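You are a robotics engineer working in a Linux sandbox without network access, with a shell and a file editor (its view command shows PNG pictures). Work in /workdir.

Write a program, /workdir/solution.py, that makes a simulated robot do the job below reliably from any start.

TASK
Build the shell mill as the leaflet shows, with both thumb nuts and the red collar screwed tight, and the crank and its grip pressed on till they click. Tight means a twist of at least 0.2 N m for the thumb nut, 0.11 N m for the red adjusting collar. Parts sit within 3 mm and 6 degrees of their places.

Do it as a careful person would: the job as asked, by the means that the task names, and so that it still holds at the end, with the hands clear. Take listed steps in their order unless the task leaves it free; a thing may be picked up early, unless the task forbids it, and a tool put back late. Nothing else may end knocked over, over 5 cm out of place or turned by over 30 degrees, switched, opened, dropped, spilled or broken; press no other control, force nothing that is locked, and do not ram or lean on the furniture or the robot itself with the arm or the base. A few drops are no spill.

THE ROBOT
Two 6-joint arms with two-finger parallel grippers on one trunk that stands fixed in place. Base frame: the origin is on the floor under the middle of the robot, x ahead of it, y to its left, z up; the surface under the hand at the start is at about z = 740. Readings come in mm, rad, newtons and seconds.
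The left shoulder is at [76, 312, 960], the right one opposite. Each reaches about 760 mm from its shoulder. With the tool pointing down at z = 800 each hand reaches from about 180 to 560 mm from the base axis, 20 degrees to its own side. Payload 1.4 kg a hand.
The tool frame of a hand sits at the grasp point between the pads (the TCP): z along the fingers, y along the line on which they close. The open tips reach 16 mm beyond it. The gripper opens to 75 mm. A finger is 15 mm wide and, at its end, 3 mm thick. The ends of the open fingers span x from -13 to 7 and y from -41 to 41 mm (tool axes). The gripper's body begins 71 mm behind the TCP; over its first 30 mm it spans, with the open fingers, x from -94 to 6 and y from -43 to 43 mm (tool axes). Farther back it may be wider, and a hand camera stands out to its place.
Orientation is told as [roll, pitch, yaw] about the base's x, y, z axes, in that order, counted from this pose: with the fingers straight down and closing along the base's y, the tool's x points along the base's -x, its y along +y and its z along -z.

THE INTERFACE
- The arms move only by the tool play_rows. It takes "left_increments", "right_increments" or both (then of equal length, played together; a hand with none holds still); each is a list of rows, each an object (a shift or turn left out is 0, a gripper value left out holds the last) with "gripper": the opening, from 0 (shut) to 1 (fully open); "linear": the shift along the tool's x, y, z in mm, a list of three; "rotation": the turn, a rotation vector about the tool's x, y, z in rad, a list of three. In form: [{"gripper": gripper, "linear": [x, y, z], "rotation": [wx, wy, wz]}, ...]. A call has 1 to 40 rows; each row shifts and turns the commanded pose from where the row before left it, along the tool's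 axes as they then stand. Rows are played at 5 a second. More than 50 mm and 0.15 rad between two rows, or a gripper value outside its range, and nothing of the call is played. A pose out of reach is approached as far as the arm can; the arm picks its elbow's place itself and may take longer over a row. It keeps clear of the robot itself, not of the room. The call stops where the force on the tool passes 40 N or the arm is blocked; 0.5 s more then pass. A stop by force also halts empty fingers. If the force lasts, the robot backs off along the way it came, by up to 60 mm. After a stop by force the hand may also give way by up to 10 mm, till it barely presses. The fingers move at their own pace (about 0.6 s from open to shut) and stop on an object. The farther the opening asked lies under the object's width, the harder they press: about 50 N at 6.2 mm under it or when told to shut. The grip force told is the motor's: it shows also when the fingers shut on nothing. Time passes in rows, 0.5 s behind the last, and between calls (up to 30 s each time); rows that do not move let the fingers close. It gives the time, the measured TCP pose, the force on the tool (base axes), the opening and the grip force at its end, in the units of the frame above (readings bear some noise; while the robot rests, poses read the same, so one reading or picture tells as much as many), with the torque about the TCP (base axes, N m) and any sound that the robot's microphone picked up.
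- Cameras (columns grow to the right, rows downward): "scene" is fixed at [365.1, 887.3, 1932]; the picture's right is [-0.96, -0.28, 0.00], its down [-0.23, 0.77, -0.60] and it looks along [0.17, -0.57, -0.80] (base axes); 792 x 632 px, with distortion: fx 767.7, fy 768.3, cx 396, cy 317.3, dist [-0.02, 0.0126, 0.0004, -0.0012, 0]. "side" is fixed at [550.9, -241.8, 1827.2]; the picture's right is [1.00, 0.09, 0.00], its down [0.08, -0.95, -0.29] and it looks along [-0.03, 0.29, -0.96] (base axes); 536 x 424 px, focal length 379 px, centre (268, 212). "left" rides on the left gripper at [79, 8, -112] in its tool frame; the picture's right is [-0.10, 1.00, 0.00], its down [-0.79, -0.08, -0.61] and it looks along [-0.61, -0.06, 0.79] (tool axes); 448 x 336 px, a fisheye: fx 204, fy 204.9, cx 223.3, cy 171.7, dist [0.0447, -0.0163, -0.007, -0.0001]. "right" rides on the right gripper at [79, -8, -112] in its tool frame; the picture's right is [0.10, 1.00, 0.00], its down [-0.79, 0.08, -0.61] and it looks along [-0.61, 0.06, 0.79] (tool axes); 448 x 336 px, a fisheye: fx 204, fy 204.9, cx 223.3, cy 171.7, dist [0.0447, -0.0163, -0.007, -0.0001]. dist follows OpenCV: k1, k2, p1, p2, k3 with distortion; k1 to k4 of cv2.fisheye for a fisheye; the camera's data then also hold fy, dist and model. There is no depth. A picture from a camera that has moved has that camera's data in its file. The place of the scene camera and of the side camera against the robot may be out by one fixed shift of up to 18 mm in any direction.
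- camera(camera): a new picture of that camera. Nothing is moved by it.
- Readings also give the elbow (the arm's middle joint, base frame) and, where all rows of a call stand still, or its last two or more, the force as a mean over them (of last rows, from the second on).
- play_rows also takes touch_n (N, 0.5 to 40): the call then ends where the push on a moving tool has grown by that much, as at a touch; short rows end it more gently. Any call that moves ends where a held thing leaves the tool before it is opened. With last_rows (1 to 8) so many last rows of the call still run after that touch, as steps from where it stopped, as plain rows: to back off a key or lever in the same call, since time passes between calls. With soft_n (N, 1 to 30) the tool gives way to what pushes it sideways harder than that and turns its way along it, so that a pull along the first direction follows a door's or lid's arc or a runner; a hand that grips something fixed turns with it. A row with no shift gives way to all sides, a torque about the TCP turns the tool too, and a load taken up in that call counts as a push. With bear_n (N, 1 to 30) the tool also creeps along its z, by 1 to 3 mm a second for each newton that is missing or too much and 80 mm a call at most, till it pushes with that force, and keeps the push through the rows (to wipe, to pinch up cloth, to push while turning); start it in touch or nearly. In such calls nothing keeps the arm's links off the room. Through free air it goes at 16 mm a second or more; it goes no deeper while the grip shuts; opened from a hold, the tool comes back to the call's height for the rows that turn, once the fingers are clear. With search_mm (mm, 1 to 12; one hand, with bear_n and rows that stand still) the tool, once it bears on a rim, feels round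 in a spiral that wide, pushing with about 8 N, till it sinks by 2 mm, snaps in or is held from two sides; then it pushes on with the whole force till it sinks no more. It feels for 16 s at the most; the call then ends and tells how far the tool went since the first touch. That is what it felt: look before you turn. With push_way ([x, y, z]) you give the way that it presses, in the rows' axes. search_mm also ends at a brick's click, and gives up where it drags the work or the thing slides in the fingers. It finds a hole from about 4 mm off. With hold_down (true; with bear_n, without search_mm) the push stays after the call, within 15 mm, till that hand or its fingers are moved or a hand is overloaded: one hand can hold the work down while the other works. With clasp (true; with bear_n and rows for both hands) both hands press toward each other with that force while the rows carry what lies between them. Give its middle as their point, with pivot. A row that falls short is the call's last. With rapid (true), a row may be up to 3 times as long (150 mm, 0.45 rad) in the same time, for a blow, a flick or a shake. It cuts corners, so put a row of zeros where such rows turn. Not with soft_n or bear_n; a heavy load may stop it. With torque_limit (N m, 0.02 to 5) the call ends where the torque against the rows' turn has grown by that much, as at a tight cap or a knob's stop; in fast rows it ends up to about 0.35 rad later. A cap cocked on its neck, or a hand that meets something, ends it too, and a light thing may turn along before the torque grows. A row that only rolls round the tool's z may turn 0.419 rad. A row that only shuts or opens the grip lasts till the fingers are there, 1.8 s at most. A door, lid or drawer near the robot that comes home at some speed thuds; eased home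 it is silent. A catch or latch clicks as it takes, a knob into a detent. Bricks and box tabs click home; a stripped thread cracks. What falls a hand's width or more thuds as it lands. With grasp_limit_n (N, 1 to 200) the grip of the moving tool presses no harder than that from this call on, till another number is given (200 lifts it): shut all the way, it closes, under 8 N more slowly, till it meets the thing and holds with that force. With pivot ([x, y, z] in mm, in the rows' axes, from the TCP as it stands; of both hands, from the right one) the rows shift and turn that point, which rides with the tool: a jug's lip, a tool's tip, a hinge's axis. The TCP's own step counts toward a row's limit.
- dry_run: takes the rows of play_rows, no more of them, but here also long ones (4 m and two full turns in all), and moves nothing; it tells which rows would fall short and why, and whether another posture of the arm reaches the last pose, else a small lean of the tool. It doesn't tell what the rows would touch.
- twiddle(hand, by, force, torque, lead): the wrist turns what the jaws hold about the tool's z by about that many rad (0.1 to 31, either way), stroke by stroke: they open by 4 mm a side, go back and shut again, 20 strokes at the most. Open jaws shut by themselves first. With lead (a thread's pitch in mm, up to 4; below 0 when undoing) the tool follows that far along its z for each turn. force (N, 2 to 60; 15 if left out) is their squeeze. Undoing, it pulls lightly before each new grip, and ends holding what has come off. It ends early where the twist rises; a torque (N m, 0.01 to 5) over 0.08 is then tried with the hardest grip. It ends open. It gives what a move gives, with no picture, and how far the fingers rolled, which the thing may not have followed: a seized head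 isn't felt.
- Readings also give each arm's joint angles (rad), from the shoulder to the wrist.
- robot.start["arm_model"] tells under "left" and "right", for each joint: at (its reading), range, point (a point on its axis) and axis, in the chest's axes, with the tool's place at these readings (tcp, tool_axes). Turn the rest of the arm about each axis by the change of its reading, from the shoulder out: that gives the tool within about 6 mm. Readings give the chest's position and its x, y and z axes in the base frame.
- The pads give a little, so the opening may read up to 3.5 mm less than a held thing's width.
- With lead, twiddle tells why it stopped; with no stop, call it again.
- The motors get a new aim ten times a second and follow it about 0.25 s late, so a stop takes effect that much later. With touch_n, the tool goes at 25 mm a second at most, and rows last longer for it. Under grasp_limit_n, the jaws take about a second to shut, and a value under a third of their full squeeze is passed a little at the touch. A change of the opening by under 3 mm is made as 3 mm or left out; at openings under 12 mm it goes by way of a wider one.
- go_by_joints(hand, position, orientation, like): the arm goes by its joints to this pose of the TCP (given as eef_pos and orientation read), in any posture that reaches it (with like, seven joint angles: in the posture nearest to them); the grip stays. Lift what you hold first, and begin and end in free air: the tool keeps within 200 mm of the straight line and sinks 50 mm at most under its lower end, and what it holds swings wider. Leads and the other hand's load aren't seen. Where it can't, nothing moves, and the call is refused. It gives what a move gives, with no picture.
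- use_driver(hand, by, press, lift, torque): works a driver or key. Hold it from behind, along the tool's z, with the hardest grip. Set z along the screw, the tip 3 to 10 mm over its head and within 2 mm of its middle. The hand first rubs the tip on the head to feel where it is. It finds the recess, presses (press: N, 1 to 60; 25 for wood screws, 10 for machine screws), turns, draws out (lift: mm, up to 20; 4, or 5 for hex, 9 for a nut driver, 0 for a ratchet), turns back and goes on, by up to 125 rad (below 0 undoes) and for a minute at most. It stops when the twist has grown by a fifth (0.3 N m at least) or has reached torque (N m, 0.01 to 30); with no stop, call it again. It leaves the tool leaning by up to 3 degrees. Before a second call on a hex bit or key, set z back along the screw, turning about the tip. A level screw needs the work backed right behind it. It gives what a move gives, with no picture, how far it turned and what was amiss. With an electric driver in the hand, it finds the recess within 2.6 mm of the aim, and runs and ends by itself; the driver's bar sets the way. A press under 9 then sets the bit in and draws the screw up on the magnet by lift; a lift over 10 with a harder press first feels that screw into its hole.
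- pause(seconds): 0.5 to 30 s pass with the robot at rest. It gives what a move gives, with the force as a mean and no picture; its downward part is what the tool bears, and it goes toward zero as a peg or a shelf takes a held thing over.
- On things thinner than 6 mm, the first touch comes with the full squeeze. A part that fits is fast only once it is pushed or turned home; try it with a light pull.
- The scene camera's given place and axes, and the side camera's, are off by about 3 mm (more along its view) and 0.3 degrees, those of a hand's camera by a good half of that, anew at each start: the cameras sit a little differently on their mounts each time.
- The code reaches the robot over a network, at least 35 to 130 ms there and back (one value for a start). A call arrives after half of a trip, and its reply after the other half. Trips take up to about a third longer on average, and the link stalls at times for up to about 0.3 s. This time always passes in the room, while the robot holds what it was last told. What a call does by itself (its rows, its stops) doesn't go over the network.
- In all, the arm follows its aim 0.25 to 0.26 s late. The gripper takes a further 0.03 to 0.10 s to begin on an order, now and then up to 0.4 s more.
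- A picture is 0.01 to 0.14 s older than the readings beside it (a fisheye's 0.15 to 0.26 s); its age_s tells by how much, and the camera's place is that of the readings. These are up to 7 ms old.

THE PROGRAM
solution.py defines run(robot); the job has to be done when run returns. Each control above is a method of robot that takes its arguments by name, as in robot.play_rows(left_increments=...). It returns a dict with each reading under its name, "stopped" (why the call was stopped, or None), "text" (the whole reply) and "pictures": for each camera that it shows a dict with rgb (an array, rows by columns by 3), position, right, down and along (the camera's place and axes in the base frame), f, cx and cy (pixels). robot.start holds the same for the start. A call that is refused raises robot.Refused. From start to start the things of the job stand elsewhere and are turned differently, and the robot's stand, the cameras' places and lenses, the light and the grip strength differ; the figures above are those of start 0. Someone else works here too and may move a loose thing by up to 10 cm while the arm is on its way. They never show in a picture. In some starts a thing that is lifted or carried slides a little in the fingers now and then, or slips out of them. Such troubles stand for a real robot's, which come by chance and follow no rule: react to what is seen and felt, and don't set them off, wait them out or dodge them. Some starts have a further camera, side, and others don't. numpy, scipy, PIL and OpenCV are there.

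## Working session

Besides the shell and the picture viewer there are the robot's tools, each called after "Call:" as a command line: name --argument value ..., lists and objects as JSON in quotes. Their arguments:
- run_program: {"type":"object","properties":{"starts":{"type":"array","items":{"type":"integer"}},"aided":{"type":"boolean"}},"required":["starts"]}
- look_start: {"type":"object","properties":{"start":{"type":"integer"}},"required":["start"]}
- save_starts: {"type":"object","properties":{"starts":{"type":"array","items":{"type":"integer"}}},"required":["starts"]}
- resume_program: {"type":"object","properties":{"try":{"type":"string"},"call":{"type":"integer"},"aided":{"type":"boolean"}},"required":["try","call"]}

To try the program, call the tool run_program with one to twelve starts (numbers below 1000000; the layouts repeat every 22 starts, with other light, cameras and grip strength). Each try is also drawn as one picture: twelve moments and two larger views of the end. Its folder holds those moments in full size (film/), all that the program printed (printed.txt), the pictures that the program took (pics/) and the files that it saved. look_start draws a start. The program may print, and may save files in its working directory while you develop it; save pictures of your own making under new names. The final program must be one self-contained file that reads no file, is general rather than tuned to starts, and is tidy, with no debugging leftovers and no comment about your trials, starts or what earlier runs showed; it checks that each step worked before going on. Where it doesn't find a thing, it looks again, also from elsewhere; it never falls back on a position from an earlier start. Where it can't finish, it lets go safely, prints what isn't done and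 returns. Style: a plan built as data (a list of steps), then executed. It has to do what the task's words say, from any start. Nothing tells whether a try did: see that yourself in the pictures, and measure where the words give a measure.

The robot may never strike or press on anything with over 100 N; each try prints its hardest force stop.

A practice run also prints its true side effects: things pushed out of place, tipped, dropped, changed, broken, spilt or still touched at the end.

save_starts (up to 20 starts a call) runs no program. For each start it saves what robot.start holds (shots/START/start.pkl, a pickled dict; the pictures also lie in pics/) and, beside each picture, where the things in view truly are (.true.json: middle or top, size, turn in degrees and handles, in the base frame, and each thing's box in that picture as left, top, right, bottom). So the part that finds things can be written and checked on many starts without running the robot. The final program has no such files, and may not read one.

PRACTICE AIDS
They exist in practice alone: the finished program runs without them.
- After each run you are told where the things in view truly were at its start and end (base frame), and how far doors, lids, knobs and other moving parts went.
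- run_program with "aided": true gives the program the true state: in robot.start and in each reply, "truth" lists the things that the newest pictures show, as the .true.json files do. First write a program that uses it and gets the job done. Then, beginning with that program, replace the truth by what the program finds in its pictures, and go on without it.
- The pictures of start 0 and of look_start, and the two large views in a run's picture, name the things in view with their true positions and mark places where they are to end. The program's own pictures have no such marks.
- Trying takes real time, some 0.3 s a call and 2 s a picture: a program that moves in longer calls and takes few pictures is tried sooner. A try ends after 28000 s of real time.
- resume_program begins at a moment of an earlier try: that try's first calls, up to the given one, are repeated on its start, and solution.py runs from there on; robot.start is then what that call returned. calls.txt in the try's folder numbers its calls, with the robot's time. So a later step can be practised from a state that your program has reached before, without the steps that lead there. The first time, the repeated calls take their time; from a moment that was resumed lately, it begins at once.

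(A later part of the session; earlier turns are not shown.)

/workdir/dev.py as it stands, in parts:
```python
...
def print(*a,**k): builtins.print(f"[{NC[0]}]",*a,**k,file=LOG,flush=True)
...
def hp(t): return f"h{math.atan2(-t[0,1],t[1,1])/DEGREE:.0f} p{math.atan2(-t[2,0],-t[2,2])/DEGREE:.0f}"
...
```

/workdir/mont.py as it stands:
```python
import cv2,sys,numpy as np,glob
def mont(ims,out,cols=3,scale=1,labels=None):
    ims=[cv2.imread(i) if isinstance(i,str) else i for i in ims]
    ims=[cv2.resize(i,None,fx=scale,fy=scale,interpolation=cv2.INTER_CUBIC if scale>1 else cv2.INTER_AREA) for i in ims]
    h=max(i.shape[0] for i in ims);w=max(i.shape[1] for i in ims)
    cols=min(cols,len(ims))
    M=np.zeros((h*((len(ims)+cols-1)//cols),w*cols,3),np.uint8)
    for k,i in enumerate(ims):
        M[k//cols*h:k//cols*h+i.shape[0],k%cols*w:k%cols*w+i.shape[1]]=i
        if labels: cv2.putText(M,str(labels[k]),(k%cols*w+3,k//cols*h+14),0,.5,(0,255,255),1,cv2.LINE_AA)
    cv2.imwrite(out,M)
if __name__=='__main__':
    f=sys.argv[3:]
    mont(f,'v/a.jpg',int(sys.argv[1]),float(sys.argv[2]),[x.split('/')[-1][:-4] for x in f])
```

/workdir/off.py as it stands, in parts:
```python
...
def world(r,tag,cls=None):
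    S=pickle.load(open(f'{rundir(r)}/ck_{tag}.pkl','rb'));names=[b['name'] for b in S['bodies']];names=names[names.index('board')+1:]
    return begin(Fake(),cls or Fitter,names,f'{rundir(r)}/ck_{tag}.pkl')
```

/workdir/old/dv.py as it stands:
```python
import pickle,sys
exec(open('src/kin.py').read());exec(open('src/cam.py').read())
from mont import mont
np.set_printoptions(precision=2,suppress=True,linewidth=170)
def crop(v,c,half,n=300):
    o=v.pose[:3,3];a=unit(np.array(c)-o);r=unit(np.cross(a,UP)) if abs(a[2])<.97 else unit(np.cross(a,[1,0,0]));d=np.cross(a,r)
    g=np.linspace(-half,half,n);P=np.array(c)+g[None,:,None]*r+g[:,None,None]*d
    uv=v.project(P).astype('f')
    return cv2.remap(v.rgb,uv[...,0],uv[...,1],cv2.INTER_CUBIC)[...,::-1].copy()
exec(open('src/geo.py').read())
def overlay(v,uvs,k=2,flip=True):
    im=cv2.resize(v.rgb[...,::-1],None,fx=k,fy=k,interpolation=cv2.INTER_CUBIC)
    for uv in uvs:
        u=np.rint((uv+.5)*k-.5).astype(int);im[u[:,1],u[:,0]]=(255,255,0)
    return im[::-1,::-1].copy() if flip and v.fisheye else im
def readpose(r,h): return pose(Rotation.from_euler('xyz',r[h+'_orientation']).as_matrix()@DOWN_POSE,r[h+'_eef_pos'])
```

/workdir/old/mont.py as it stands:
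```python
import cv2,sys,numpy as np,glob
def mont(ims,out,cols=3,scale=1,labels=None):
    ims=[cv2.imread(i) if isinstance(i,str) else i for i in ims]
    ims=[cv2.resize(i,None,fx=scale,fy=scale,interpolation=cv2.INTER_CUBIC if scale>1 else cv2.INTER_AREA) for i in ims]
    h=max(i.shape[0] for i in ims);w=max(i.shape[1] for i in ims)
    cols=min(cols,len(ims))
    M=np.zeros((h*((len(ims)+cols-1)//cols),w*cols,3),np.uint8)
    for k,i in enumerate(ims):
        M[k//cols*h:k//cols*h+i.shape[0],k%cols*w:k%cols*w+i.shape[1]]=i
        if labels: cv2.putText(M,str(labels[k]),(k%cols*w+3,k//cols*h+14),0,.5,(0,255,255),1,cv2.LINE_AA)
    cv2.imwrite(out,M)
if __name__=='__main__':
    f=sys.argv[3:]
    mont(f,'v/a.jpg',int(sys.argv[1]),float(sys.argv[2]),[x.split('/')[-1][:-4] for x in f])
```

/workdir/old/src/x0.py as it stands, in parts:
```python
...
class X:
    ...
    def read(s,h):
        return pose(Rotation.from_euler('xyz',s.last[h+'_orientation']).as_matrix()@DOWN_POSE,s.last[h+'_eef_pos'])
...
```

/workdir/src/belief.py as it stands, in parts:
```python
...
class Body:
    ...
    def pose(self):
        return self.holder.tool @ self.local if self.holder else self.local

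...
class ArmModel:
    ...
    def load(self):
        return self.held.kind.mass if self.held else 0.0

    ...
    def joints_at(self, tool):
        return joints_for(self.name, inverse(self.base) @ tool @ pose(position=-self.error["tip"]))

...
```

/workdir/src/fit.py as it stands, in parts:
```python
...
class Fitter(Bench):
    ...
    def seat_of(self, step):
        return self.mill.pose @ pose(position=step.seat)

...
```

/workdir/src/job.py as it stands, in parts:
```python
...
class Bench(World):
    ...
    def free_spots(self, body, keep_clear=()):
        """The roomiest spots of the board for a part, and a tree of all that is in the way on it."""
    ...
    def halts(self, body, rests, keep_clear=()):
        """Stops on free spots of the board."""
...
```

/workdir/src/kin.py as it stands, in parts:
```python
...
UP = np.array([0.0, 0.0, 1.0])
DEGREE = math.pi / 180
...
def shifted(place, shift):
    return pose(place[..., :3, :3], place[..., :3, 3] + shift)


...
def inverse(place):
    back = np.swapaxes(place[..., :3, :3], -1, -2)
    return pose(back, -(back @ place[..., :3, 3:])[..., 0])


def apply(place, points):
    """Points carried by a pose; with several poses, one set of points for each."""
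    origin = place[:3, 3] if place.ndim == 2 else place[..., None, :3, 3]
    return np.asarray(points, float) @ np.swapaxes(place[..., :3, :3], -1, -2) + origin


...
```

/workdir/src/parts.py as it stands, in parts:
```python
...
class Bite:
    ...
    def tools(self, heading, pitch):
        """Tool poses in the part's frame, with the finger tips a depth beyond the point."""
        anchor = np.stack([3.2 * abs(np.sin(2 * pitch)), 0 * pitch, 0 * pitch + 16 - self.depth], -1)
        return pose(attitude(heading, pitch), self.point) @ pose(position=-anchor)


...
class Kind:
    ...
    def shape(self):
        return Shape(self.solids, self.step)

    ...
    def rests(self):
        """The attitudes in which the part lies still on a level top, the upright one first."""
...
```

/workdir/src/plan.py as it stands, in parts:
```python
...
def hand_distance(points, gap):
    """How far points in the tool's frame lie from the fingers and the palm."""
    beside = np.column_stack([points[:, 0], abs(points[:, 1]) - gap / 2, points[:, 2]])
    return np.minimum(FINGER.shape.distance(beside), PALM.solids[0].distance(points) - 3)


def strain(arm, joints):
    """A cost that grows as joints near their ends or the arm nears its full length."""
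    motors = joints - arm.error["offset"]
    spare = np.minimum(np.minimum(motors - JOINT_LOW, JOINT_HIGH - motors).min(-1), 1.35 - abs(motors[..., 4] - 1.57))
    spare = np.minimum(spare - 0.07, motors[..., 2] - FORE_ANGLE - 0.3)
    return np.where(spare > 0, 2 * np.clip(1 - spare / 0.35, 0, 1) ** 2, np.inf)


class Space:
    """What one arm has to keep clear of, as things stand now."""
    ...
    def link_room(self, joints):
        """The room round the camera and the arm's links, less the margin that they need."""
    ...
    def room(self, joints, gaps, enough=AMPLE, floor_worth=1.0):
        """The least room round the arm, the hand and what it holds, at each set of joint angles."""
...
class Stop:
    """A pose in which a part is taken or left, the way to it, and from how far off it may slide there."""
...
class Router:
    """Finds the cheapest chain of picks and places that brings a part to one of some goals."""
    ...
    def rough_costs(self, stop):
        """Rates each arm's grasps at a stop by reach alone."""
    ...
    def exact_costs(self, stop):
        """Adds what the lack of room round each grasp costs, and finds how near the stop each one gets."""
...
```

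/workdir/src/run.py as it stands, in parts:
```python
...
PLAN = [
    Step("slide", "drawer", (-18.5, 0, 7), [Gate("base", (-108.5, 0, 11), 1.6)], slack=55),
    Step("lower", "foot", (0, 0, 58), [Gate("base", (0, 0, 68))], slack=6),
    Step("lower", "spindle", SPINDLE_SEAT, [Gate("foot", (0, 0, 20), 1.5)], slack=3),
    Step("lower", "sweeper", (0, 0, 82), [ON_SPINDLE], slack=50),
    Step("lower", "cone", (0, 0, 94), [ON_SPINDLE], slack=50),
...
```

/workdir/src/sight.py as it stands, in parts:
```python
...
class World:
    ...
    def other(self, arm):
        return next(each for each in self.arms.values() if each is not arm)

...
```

View /workdir/v/a.jpg

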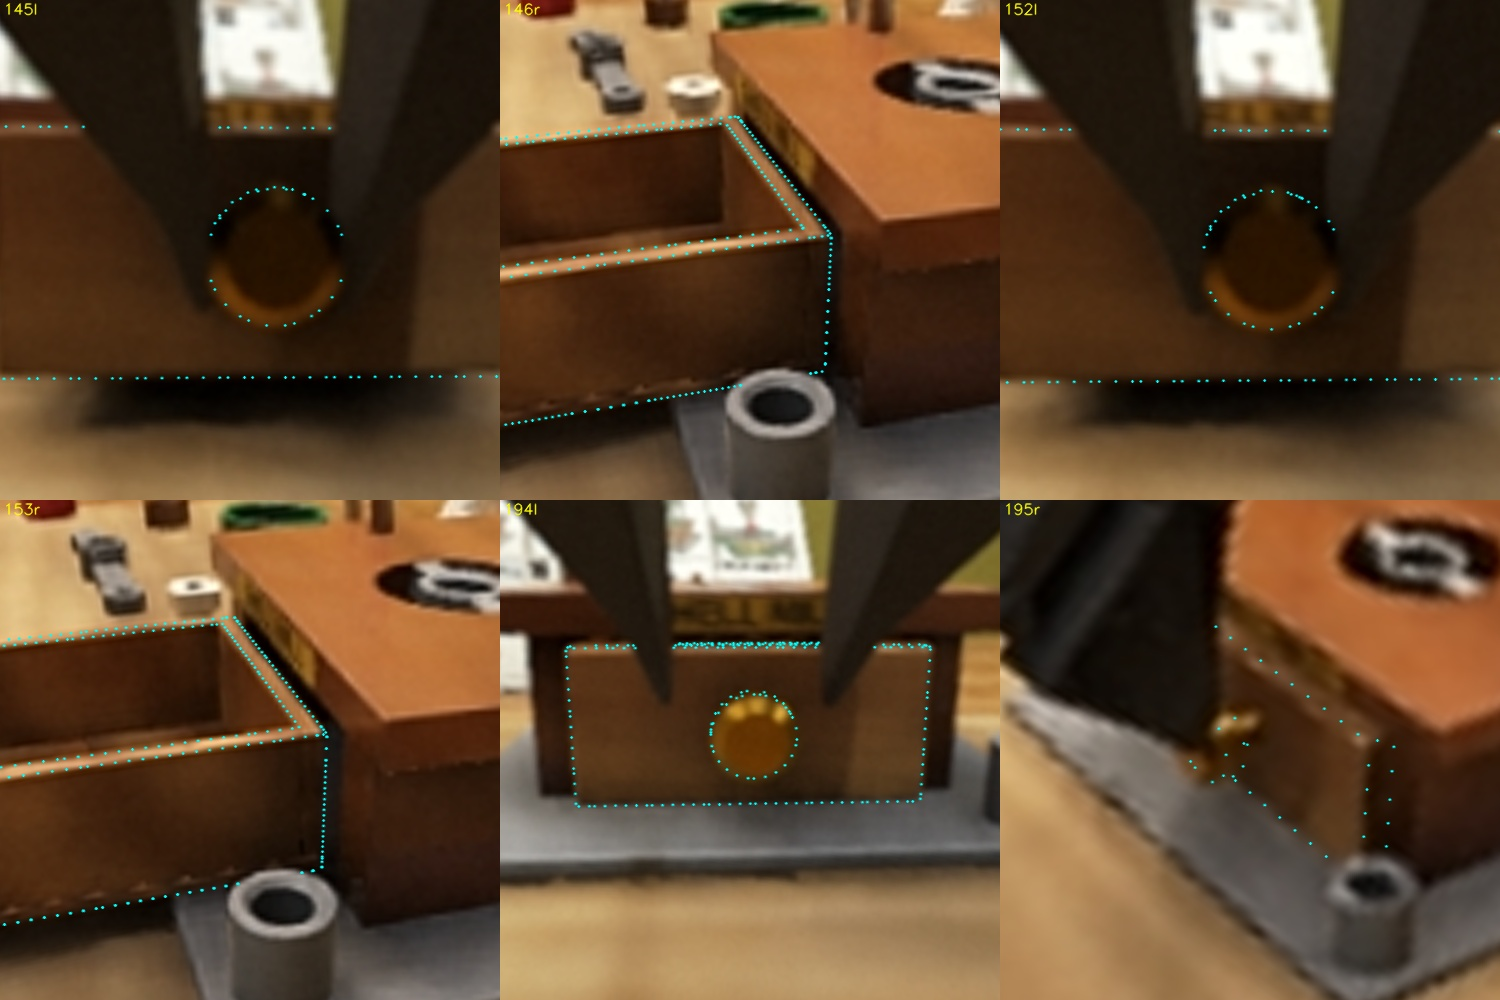

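```bash
cd /workdir && cat off.py dv.py; cat > t9.py <<'E'
from off import *
import sys
w=world('027_start1','0');b=w.parts['drawer'];step=PLAN[0];seat=w.seat_of(step);back=-w.mill.pose[:3,0]
rest=shifted(seat,back*55);goal=Stop(shifted(rest,UP*4),back*53)
for a in w.arms.values():
  sp=Space(w,a,[b],[w.other(a).home])
  for bi,bite in enumerate(b.kind.bites[:3]):
    for p in range(-20,80,10):
        g=bite.tools(np.array(0.),np.array(p*DEGREE));T=shifted(goal.place@g,np.outer([0,1],goal.way));j=a.joints_at(T)
        if bi==0 and p<20: continue
        if bi and p>40: continue
        own=hand_distance(apply(inverse(g),b.shape.skin),bite.width+3).min()
        print(a.name,bi,p,'own %.1f'%own,strain(a,j),sp.link_room(j),sp.room(j,bite.width+14,10.,3.),(j[1]-a.error['offset']))
E
python3 t9.py
```

```text
from dv import *
import builtins
_d=open('dev.py').read().replace("LOG=open('log.txt','w')","LOG=sys.stdout")
exec(compile(_d,'dev.py','exec'))
class Fake:
    Refused=Exception
    start=pickle.load(open('shots/0/start.pkl','rb'))
def rundir(r): return sorted(glob.glob(f'runs/{r}*'))[-1]
def world(r,tag,cls=None):
    S=pickle.load(open(f'{rundir(r)}/ck_{tag}.pkl','rb'));names=[b['name'] for b in S['bodies']];names=names[names.index('board')+1:]
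    return begin(Fake(),cls or Fitter,names,f'{rundir(r)}/ck_{tag}.pkl')
import pickle,sys,os,glob
for _m in 'head kin geo parts cam belief arm sight find plan job fit run'.split():
    if os.path.exists(f'src/{_m}.py'): exec(compile(open(f'src/{_m}.py').read(),f'src/{_m}.py','exec'))
from mont import mont
np.set_printoptions(precision=2,suppress=True,linewidth=170)
def crop(v,c,half,n=300,pts=()):
    c=np.array(c);o=v.pose[:3,3];a=unit(c-o);r=unit(np.cross(a,UP)) if abs(a[2])<.97 else unit(np.cross(a,[1,0,0]));d=np.cross(a,r)
    g=np.linspace(-half,half,n);P=c+g[None,:,None]*r+g[:,None,None]*d
    uv=v.project(P).astype('f');im=cv2.remap(v.rgb,uv[...,0],uv[...,1],cv2.INTER_CUBIC)[...,::-1].copy()
    for P in pts:
        Q=(P-o)/((P-o)@a)[:,None]*np.linalg.norm(c-o)
        for u in (np.c_[Q@r,Q@d]/half+1)/2*(n-1):
            if abs(u).max()<5000: cv2.circle(im,tuple(int(x*8) for x in u),6,(255,255,0),-1,cv2.LINE_AA,3)
    return im
def overlay(v,uvs,k=2,flip=True):
    im=cv2.resize(v.rgb[...,::-1],None,fx=k,fy=k,interpolation=cv2.INTER_CUBIC)
    for uv in uvs:
        u=np.rint((uv+.5)*k-.5).astype(int);im[u[:,1],u[:,0]]=(255,255,0)
    return im[::-1,::-1].copy() if flip and v.fisheye else im
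[90] left 0 20 own -0.4 [0. 0.] [65.57 19.24] [10. 10.] [0.99 0.7  1.62 0.56 1.86 0.93]
[90] left 0 30 own 0.2 [0. 0.] [48.21 -3.11] [10.   -3.11] [1.05 0.64 1.76 0.41 2.02 0.95]
[90] left 0 40 own 1.5 [0. 0.] [ 37.73 -16.1 ] [ 10.  -16.1] [1.11 0.61 1.87 0.25 2.18 0.97]
[90] left 0 50 own 1.7 [0. 0.] [ 31.71 -22.21] [ 10.   -22.21] [1.17 0.61 1.97 0.08 2.35 0.97]
[90] left 0 60 own 1.7 [0.   0.01] [ 16.65 -24.33] [ 10.   -24.33] [ 1.23  0.63  2.05 -0.11  2.53  0.94]
[90] left 0 70 own 1.7 [0.19 0.62] [ -9.59 -22.25] [ -9.59 -22.25] [ 1.29  0.69  2.12 -0.36  2.7   0.86]Traceback (most recent call last):
  File "/workdir/t9.py", line 13, in <module>
    print(a.name,bi,p,'own %.1f'%own,strain(a,j),sp.link_room(j),sp.room(j,bite.width+14,10.,3.),(j[1]-a.error['offset']))
                                                 ~~~~~~~~~~~~^^^
  File "src/plan.py", line 56, in link_room
    room = (np.minimum(self.tree.query(balls, distance_upper_bound=80)[0], self.world.open_air(balls) + 3) - LINK_RADII - 5).min(1)
                       ~~~~~~~~~~~~~~~^^^^^^^^^^^^^^^^^^^^^^^^^^^^^^^^
    d, i = super().query(x, k, eps, p, distance_upper_bound, workers)
           ~~~~~~~~~~~~~^^^^^^^^^^^^^^^^^^^^^^^^^^^^^^^^^^^^^^^^^^^^^
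  File "scipy/spatial/_ckdtree.pyx", line 794, in scipy.spatial._ckdtree.cKDTree.query
ValueError: 'x' must be finite, check for nan or inf values
```

```bash
cd /workdir && cat > t9.py <<'E'
from off import *
import sys
w=world('027_start1','0');b=w.parts['drawer'];step=PLAN[0];seat=w.seat_of(step);back=-w.mill.pose[:3,0]
rest=shifted(seat,back*55);goal=Stop(shifted(rest,UP*4),back*53)
for a in [w.arms['right']]:
  sp=Space(w,a,[b],[w.other(a).home])
  for bi,bite in enumerate(b.kind.bites[:5]):
   for h in bite.headings:
    for p in range(0,60,10):
        g=bite.tools(np.array(h*DEGREE),np.array(p*DEGREE));T=shifted(goal.place@g,np.outer([0,1],goal.way));j=a.joints_at(T)
        if np.isinf(strain(a,j)).all(): continue
        own=hand_distance(apply(inverse(g),b.shape.skin),bite.width+3).min()
        print(a.name,bi,h,p,'own %.1f'%own,strain(a,j),*((sp.link_room(j),sp.room(j,bite.width+14,10.,3.)) if np.isfinite(j).all() else ()))
E
python3 t9.py
```

```text
[90] right 0 0 0 own -2.1 [0. 0.] [ 5.04 69.35] [ 5.04 10.  ]
[90] right 0 0 10 own -0.1 [0. 0.] [90.57 45.22] [10. 10.]
[90] right 0 0 20 own -0.4 [0. 0.] [69.43 21.54] [10. 10.]
[90] right 0 0 30 own 0.2 [0. 0.] [52.78  0.62] [10.    0.62]
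[90] right 0 0 40 own 1.5 [0. 0.] [ 43.02 -10.13] [ 10.   -10.13]
[90] right 0 0 50 own 1.7 [0. 0.] [ 37.35 -15.82] [ 10.   -15.82]
[90] right 1 0 0 own 1.5 [0. 0.] [-14.25  13.2 ] [-22.98   6.89]
[90] right 1 0 10 own 1.5 [0. 0.] [ 5.58 98.73] [-17.98   8.99]
[90] right 1 0 20 own 1.5 [0. 0.] [27.45 76.34] [-5.24 10.  ]
[90] right 1 0 30 own 1.5 [0. 0.] [89.67 57.88] [ 1.11 10.  ]
[90] right 1 0 40 own 1.5 [0. 0.] [65.47 46.59] [ 4.77 10.  ]
[90] right 1 0 50 own 1.5 [0. 0.] [39.66 40.37] [ 7.37 10.  ]
[90] right 2 0 0 own 1.5 [0.05 0.  ] [-15.09  -0.3 ] [-22.98  -0.3 ]
[90] right 2 0 10 own 1.5 [0. 0.] [-4.92 32.4 ] [-17.98   8.99]
[90] right 2 0 20 own 1.5 [0. 0.] [18.63 75.74] [-5.24 10.  ]
[90] right 2 0 30 own 1.5 [0. 0.] [89.67 57.19] [ 1.11 10.  ]
[90] right 2 0 40 own 1.5 [0. 0.] [56.59 45.81] [ 4.77 10.  ]
[90] right 2 0 50 own 1.5 [0. 0.] [32.53 27.83] [ 7.37 10.  ]
[90] right 3 90 0 own 1.5 [0. 0.] [ 30.19 136.48] [10. 10.]
[90] right 3 90 10 own 1.5 [0. 0.] [139.15 136.66] [10. 10.]
[90] right 3 90 20 own 1.5 [0. 0.] [119.72 119.72] [10. 10.]
[90] right 3 90 30 own 1.5 [0. 0.] [97.67 97.67] [10. 10.]
[90] right 3 90 40 own 1.5 [0. 0.] [32.89 73.47] [10. 10.]
[90] right 3 90 50 own 0.9 [0. 0.] [29.38 47.66] [10. 10.]
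[90] right 4 90 0 own -0.9 [0. 0.] [138.5  135.91] [10. 10.]
[90] right 4 90 10 own -0.9 [0. 0.] [139.15 136.11] [10. 10.]
[90] right 4 90 20 own -0.7 [0. 0.] [119.72 119.72] [10. 10.]
[90] right 4 90 30 own -0.4 [0. 0.] [53.68 97.67] [10. 10.]
[90] right 4 90 40 own -0.2 [0. 0.] [46.88 73.47] [10. 10.]
[90] right 4 90 50 own 1.0 [0. 0.] [28.99 47.66] [ 9.41 10.  ]
```

```bash
cd /workdir && cat > t9.py <<'E'
from off import *
import sys
for r in ('1','16','20'):
  w=world('027_start'+r+'/','end');b=w.parts['drawer'];step=PLAN[0];seat=w.seat_of(step);back=-w.mill.pose[:3,0]
  rest=shifted(seat,back*55);goal=Stop(shifted(rest,UP*4),back*53)
  swept=apply(shifted(goal.place, np.outer([0, 0.5, 1], goal.way)),b.shape.skin).reshape(-1,3)
  R=Router(w,b);st=Stop(b.pose,UP*35)
  for s in (st,goal):
    R.rough_costs(s);R.exact_costs(s)
    for k in (0,1):
      ok=np.flatnonzero(np.isfinite(R.costs[s][k]));print(r,k,[(b.kind.bites.index(R.grasps.bites[i]),hp(R.grasps.tools[i])) for i in ok[::1+len(ok)//8]],len(ok))
  H=w.halts(b,b.kind.rests[:1],[swept]);print(len(H),[apply(inverse(w.mill.pose),p).round() for p in w.free_spots(b,[swept])[0]])
E
python3 t9.py
```

```text
Traceback (most recent call last):
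  File "/workdir/t9.py", line 4, in <module>
    w=world('027_start'+r+'/','end');b=w.parts['drawer'];step=PLAN[0];seat=w.seat_of(step);back=-w.mill.pose[:3,0]
  File "/workdir/off.py", line 10, in world
    S=pickle.load(open(f'{rundir(r)}/ck_{tag}.pkl','rb'));names=[b['name'] for b in S['bodies']];names=names[names.index('board')+1:]
                  ~~~~^^^^^^^^^^^^^^^^^^^^^^^^^^^^^^^^^^
NotADirectoryError: [Errno 20] Not a directory: 'runs/027_start1/trace.pkl/ck_end.pkl'
```

```bash
cd /workdir && sed -i "s#^def rundir(r): .*#def rundir(r): return f'runs/{r}' if os.path.isdir(f'runs/{r}') else sorted(glob.glob(f'runs/{r}*'))[-1]#" off.py sh.py && sed -i "s#+r+'/'#+r#" t9.py && python3 t9.py | sed 's/array//g;s/\[90\]//' | tr -s ' '
```

```text
[93] 1 0 [(0, 'h-0 p40'), (1, 'h-0 p45'), (1, 'h-0 p55'), (2, 'h-0 p35'), (2, 'h-0 p45'), (2, 'h-0 p55'), (4, 'h-90 p30')] 14
[93] 1 1 [(0, 'h-0 p40'), (1, 'h-0 p30'), (2, 'h-0 p15'), (2, 'h-0 p50'), (3, 'h90 p20'), (4, 'h-90 p-30'), (5, 'h-90 p-15')] 49
[93] 1 0 [] 0
[93] 1 1 [] 0
[93] 67 [([-145., -361., 0.]), ([ -75., -351., 0.]), ([ 5., -271., 0.]), ([ 5., -191., 0.]), ([-15., 229., 0.]), ([-145., -291., 0.]), ([-45., 159., 0.]), ([ -5., -341., 0.]), ([-145., 279., 0.]), ([-145., -101., 0.])]
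[113] 16 0 [] 0
[113] 16 1 [(0, 'h-0 p40'), (2, 'h-0 p5'), (2, 'h180 p15'), (2, 'h-0 p30'), (4, 'h-90 p5'), (4, 'h-90 p30'), (5, 'h-90 p20')] 34
[113] 16 0 [] 0
[113] 16 1 [] 0
[113] 30 [([-155., 159., 0.]), ([ 5., -191., 0.]), ([-105., 359., 0.]), ([-105., -361., 0.]), ([-155., -181., 0.]), ([-135., -281., 0.]), ([-145., -111., 0.]), ([-115., 219., 0.])]
[113] 20 0 [] 0
[113] 20 1 [(1, 'h-0 p-25'), (1, 'h-0 p5'), (1, 'h180 p25'), (2, 'h-0 p-15'), (2, 'h-0 p10'), (2, 'h180 p40'), (4, 'h-90 p-5'), (5, 'h-90 p5')] 66
[113] 20 0 [] 0
[113] 20 1 [] 0
[113] 27 [([-145., -361., 0.]), ([-155., 139., 0.]), ([-155., -111., 0.]), ([-125., 359., 0.]), ([ -85., -321., 0.])]
```

```bash
cd /workdir && ls runs | cut -d_ -f1 | uniq -c | tr '\n' ' '; ls *.py | tr '\n' ' '; ls runs/01[0-3]_start0 2>/dev/null| tr '\n' ' '; du -sh runs; df -h . | tail -1
```

```text
      1 003       1 004       1 005       3 006       1 007       1 008       1 009       1 010       1 011       1 012      12 013       1 014       1 015       1 016       1 017       1 018       1 019       1 020       1 021       1 022       1 023       1 024       1 025       1 026       6 027 dev.py dv.py exp1.py exp2.py exp3.py exp4.py exp5.py f0.py f1.py f2.py f3.py f4.py f5.py f6.py f7.py mont.py off.py plot.py sh.py solution.py t1.py t2.py t3.py t4.py t5.py t6.py t7.py t8.py t9.py tr.py runs/010_start0: calls.txt film film.png pics printed.txt solution.py  runs/011_start0: calls.txt film film.png pics printed.txt solution.py  runs/012_start0: calls.txt film film.png pics printed.txt solution.py sv.pkl 793M	runs
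/dev/vda        252G  2.5G   79G   3% /
```

```bash
cd /workdir && python3 - <<'E'
def sub(f,a,b):
    s=open(f).read();assert s.count(a)==1,(f,a,s.count(a));open(f,'w').write(s.replace(a,b))
def cut(f,a,b,new):
    s=open(f).read();i=s.index(a);j=s.index(b,i) if b else len(s);open(f,'w').write(s[:i]+new+s[j:])
open('ed.py','w').write('''def sub(f,a,b):
    f=f'src/{f}.py';s=open(f).read();assert s.count(a)==1,(f,a,s.count(a));open(f,'w').write(s.replace(a,b))
def cut(f,a,b,new):
    f=f'src/{f}.py';s=open(f).read();i=s.index(a);j=s.index(b,i) if b else len(s);open(f,'w').write(s[:i]+new+s[j:])
''')
E
python3 - <<'E'
import pickle,numpy as np
np.set_printoptions(precision=3,suppress=True,linewidth=200)
for s,c in ((1,89),(2,90),(3,83),(20,89),(0,79)):
    T=pickle.load(open(f'/workdir/runs/027_start{s}/trace.pkl','rb'))
    for t in T:
        if t[0]=='right' and c<=t[-1]<=c+22: print(s,t[-1],t[4],(t[7]@t[4]))
E
```

```text
1 89 [-0.002 -0.037  0.027 -0.059 -0.006 -0.002] [ 0.045 -0.053  0.005  5.914  4.914 16.96 ]
1 90 [ 0.005  0.013 -0.007 -0.001 -0.01   0.007] [ 0.013 -0.001  0.002  3.691  2.118 -1.377]
1 92 [-0.003  0.011 -0.021  0.009  0.007 -0.011] [-0.008 -0.004  0.006  3.703 -1.651  0.375]
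2 90 [-0.002 -0.022  0.009 -0.049 -0.019 -0.001] [ 0.03  -0.056  0.011  8.959  4.913 13.389]
2 91 [-0.021  0.017  0.019 -0.035 -0.022 -0.033] [ 0.008 -0.006  0.017  3.736 -5.96  -8.605]
2 93 [ 0.007  0.009 -0.012  0.002 -0.01   0.004] [ 0.008  0.006  0.003 -1.065  5.055 -0.915]
2 95 [-0.002  0.001 -0.001  0.    -0.003  0.007] [ 0.004  0.001 -0.008  0.502 -0.131 -0.287]
2 97 [ 0.003 -0.006  0.011 -0.003 -0.002  0.003] [ 0.001  0.003  0.001 -2.528  0.591 -0.348]
2 99 [ 0.002 -0.002  0.002 -0.004 -0.    -0.001] [ 0.003 -0.003  0.004 -0.32   1.242  0.362]
2 101 [ 0.001  0.009 -0.004 -0.001  0.002 -0.   ] [-0.     0.004  0.     1.417 -0.922 -1.084]
3 83 [ 0.001 -0.041  0.019 -0.042 -0.004 -0.001] [ 0.026 -0.059  0.004  6.608  3.775 17.717]
3 84 [-0.012  0.024 -0.007 -0.013 -0.019 -0.023] [ 0.01  -0.003  0.016  5.048 -3.918 -3.663]
3 86 [-0.     0.008 -0.017  0.014  0.004 -0.002] [-0.006  0.001  0.     1.642  0.122  0.298]
3 89 [ 0.    -0.     0.005  0.001  0.012 -0.   ] [-0.013 -0.002 -0.001 -0.547 -2.878 -0.87 ]
3 91 [-0.003  0.003 -0.006 -0.001  0.004 -0.001] [-0.001 -0.006 -0.002  2.754 -0.459  0.076]
3 93 [-0.003 -0.001  0.001 -0.004 -0.002 -0.001] [ 0.004 -0.002 -0.002  1.188 -0.366  0.083]
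3 95 [ 0.002 -0.004 -0.002  0.004 -0.001  0.001] [ 0.001 -0.001  0.001 -0.267  0.934  1.831]
3 97 [ 0.002  0.001 -0.005  0.012 -0.007  0.006] [ 0.002  0.01  -0.003 -2.083  1.283  1.057]
3 99 [-0.    -0.002 -0.003 -0.007 -0.001 -0.002] [ 0.007 -0.01   0.002  3.023  1.762  1.045]
3 101 [ 0.004  0.003 -0.006  0.007 -0.    -0.   ] [-0.002  0.003  0.004 -0.581  1.414  0.355]
3 104 [-0.     0.002  0.002 -0.    -0.002 -0.003] [ 0.001  0.004  0.003 -0.643 -0.06  -1.556]
20 89 [ 0.    -0.021  0.018 -0.065 -0.013  0.006] [ 0.046 -0.05   0.005  6.759  7.166 12.979]
20 90 [-0.01   0.02   0.001 -0.009 -0.016 -0.013] [ 0.014  0.004  0.008  2.818 -2.088 -5.002]
20 95 [-0.002  0.009 -0.011  0.002  0.003  0.001] [-0.002 -0.003 -0.003  1.914  0.109 -1.452]
20 97 [ 0.002  0.001 -0.006 -0.003  0.002 -0.   ] [ 0.005 -0.007  0.002  1.13   2.264  0.72 ]
20 99 [ 0.002  0.003 -0.015  0.004 -0.003 -0.002] [ 0.007 -0.003  0.004  0.946  3.307  1.98 ]
20 100 [ 0.002  0.003 -0.01   0.003  0.003  0.002] [ 0.002 -0.005 -0.     0.981  1.86   1.062]
20 101 [ 0.001 -0.003  0.006 -0.006 -0.002 -0.002] [ 0.004 -0.     0.003 -0.267  0.576 -0.145]
20 103 [0.002 0.001 0.001 0.003 0.001 0.001] [-0.004  0.003  0.    -1.366 -0.434 -0.72 ]
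20 105 [-0.001  0.002 -0.004  0.003  0.002  0.   ] [-0.002 -0.    -0.001  0.568 -0.415  0.229]
20 107 [-0.001  0.001  0.003 -0.004  0.003  0.001] [-0.003  0.    -0.003 -0.203 -0.939 -1.218]
20 109 [0.003 0.001 0.    0.001 0.002 0.001] [-0.002  0.002  0.002 -0.761  0.893 -0.655]
0 79 [ 0.033  0.044 -0.115  0.07   0.018  0.034] [-0.004  0.004 -0.005 10.987  2.787 18.995]
```

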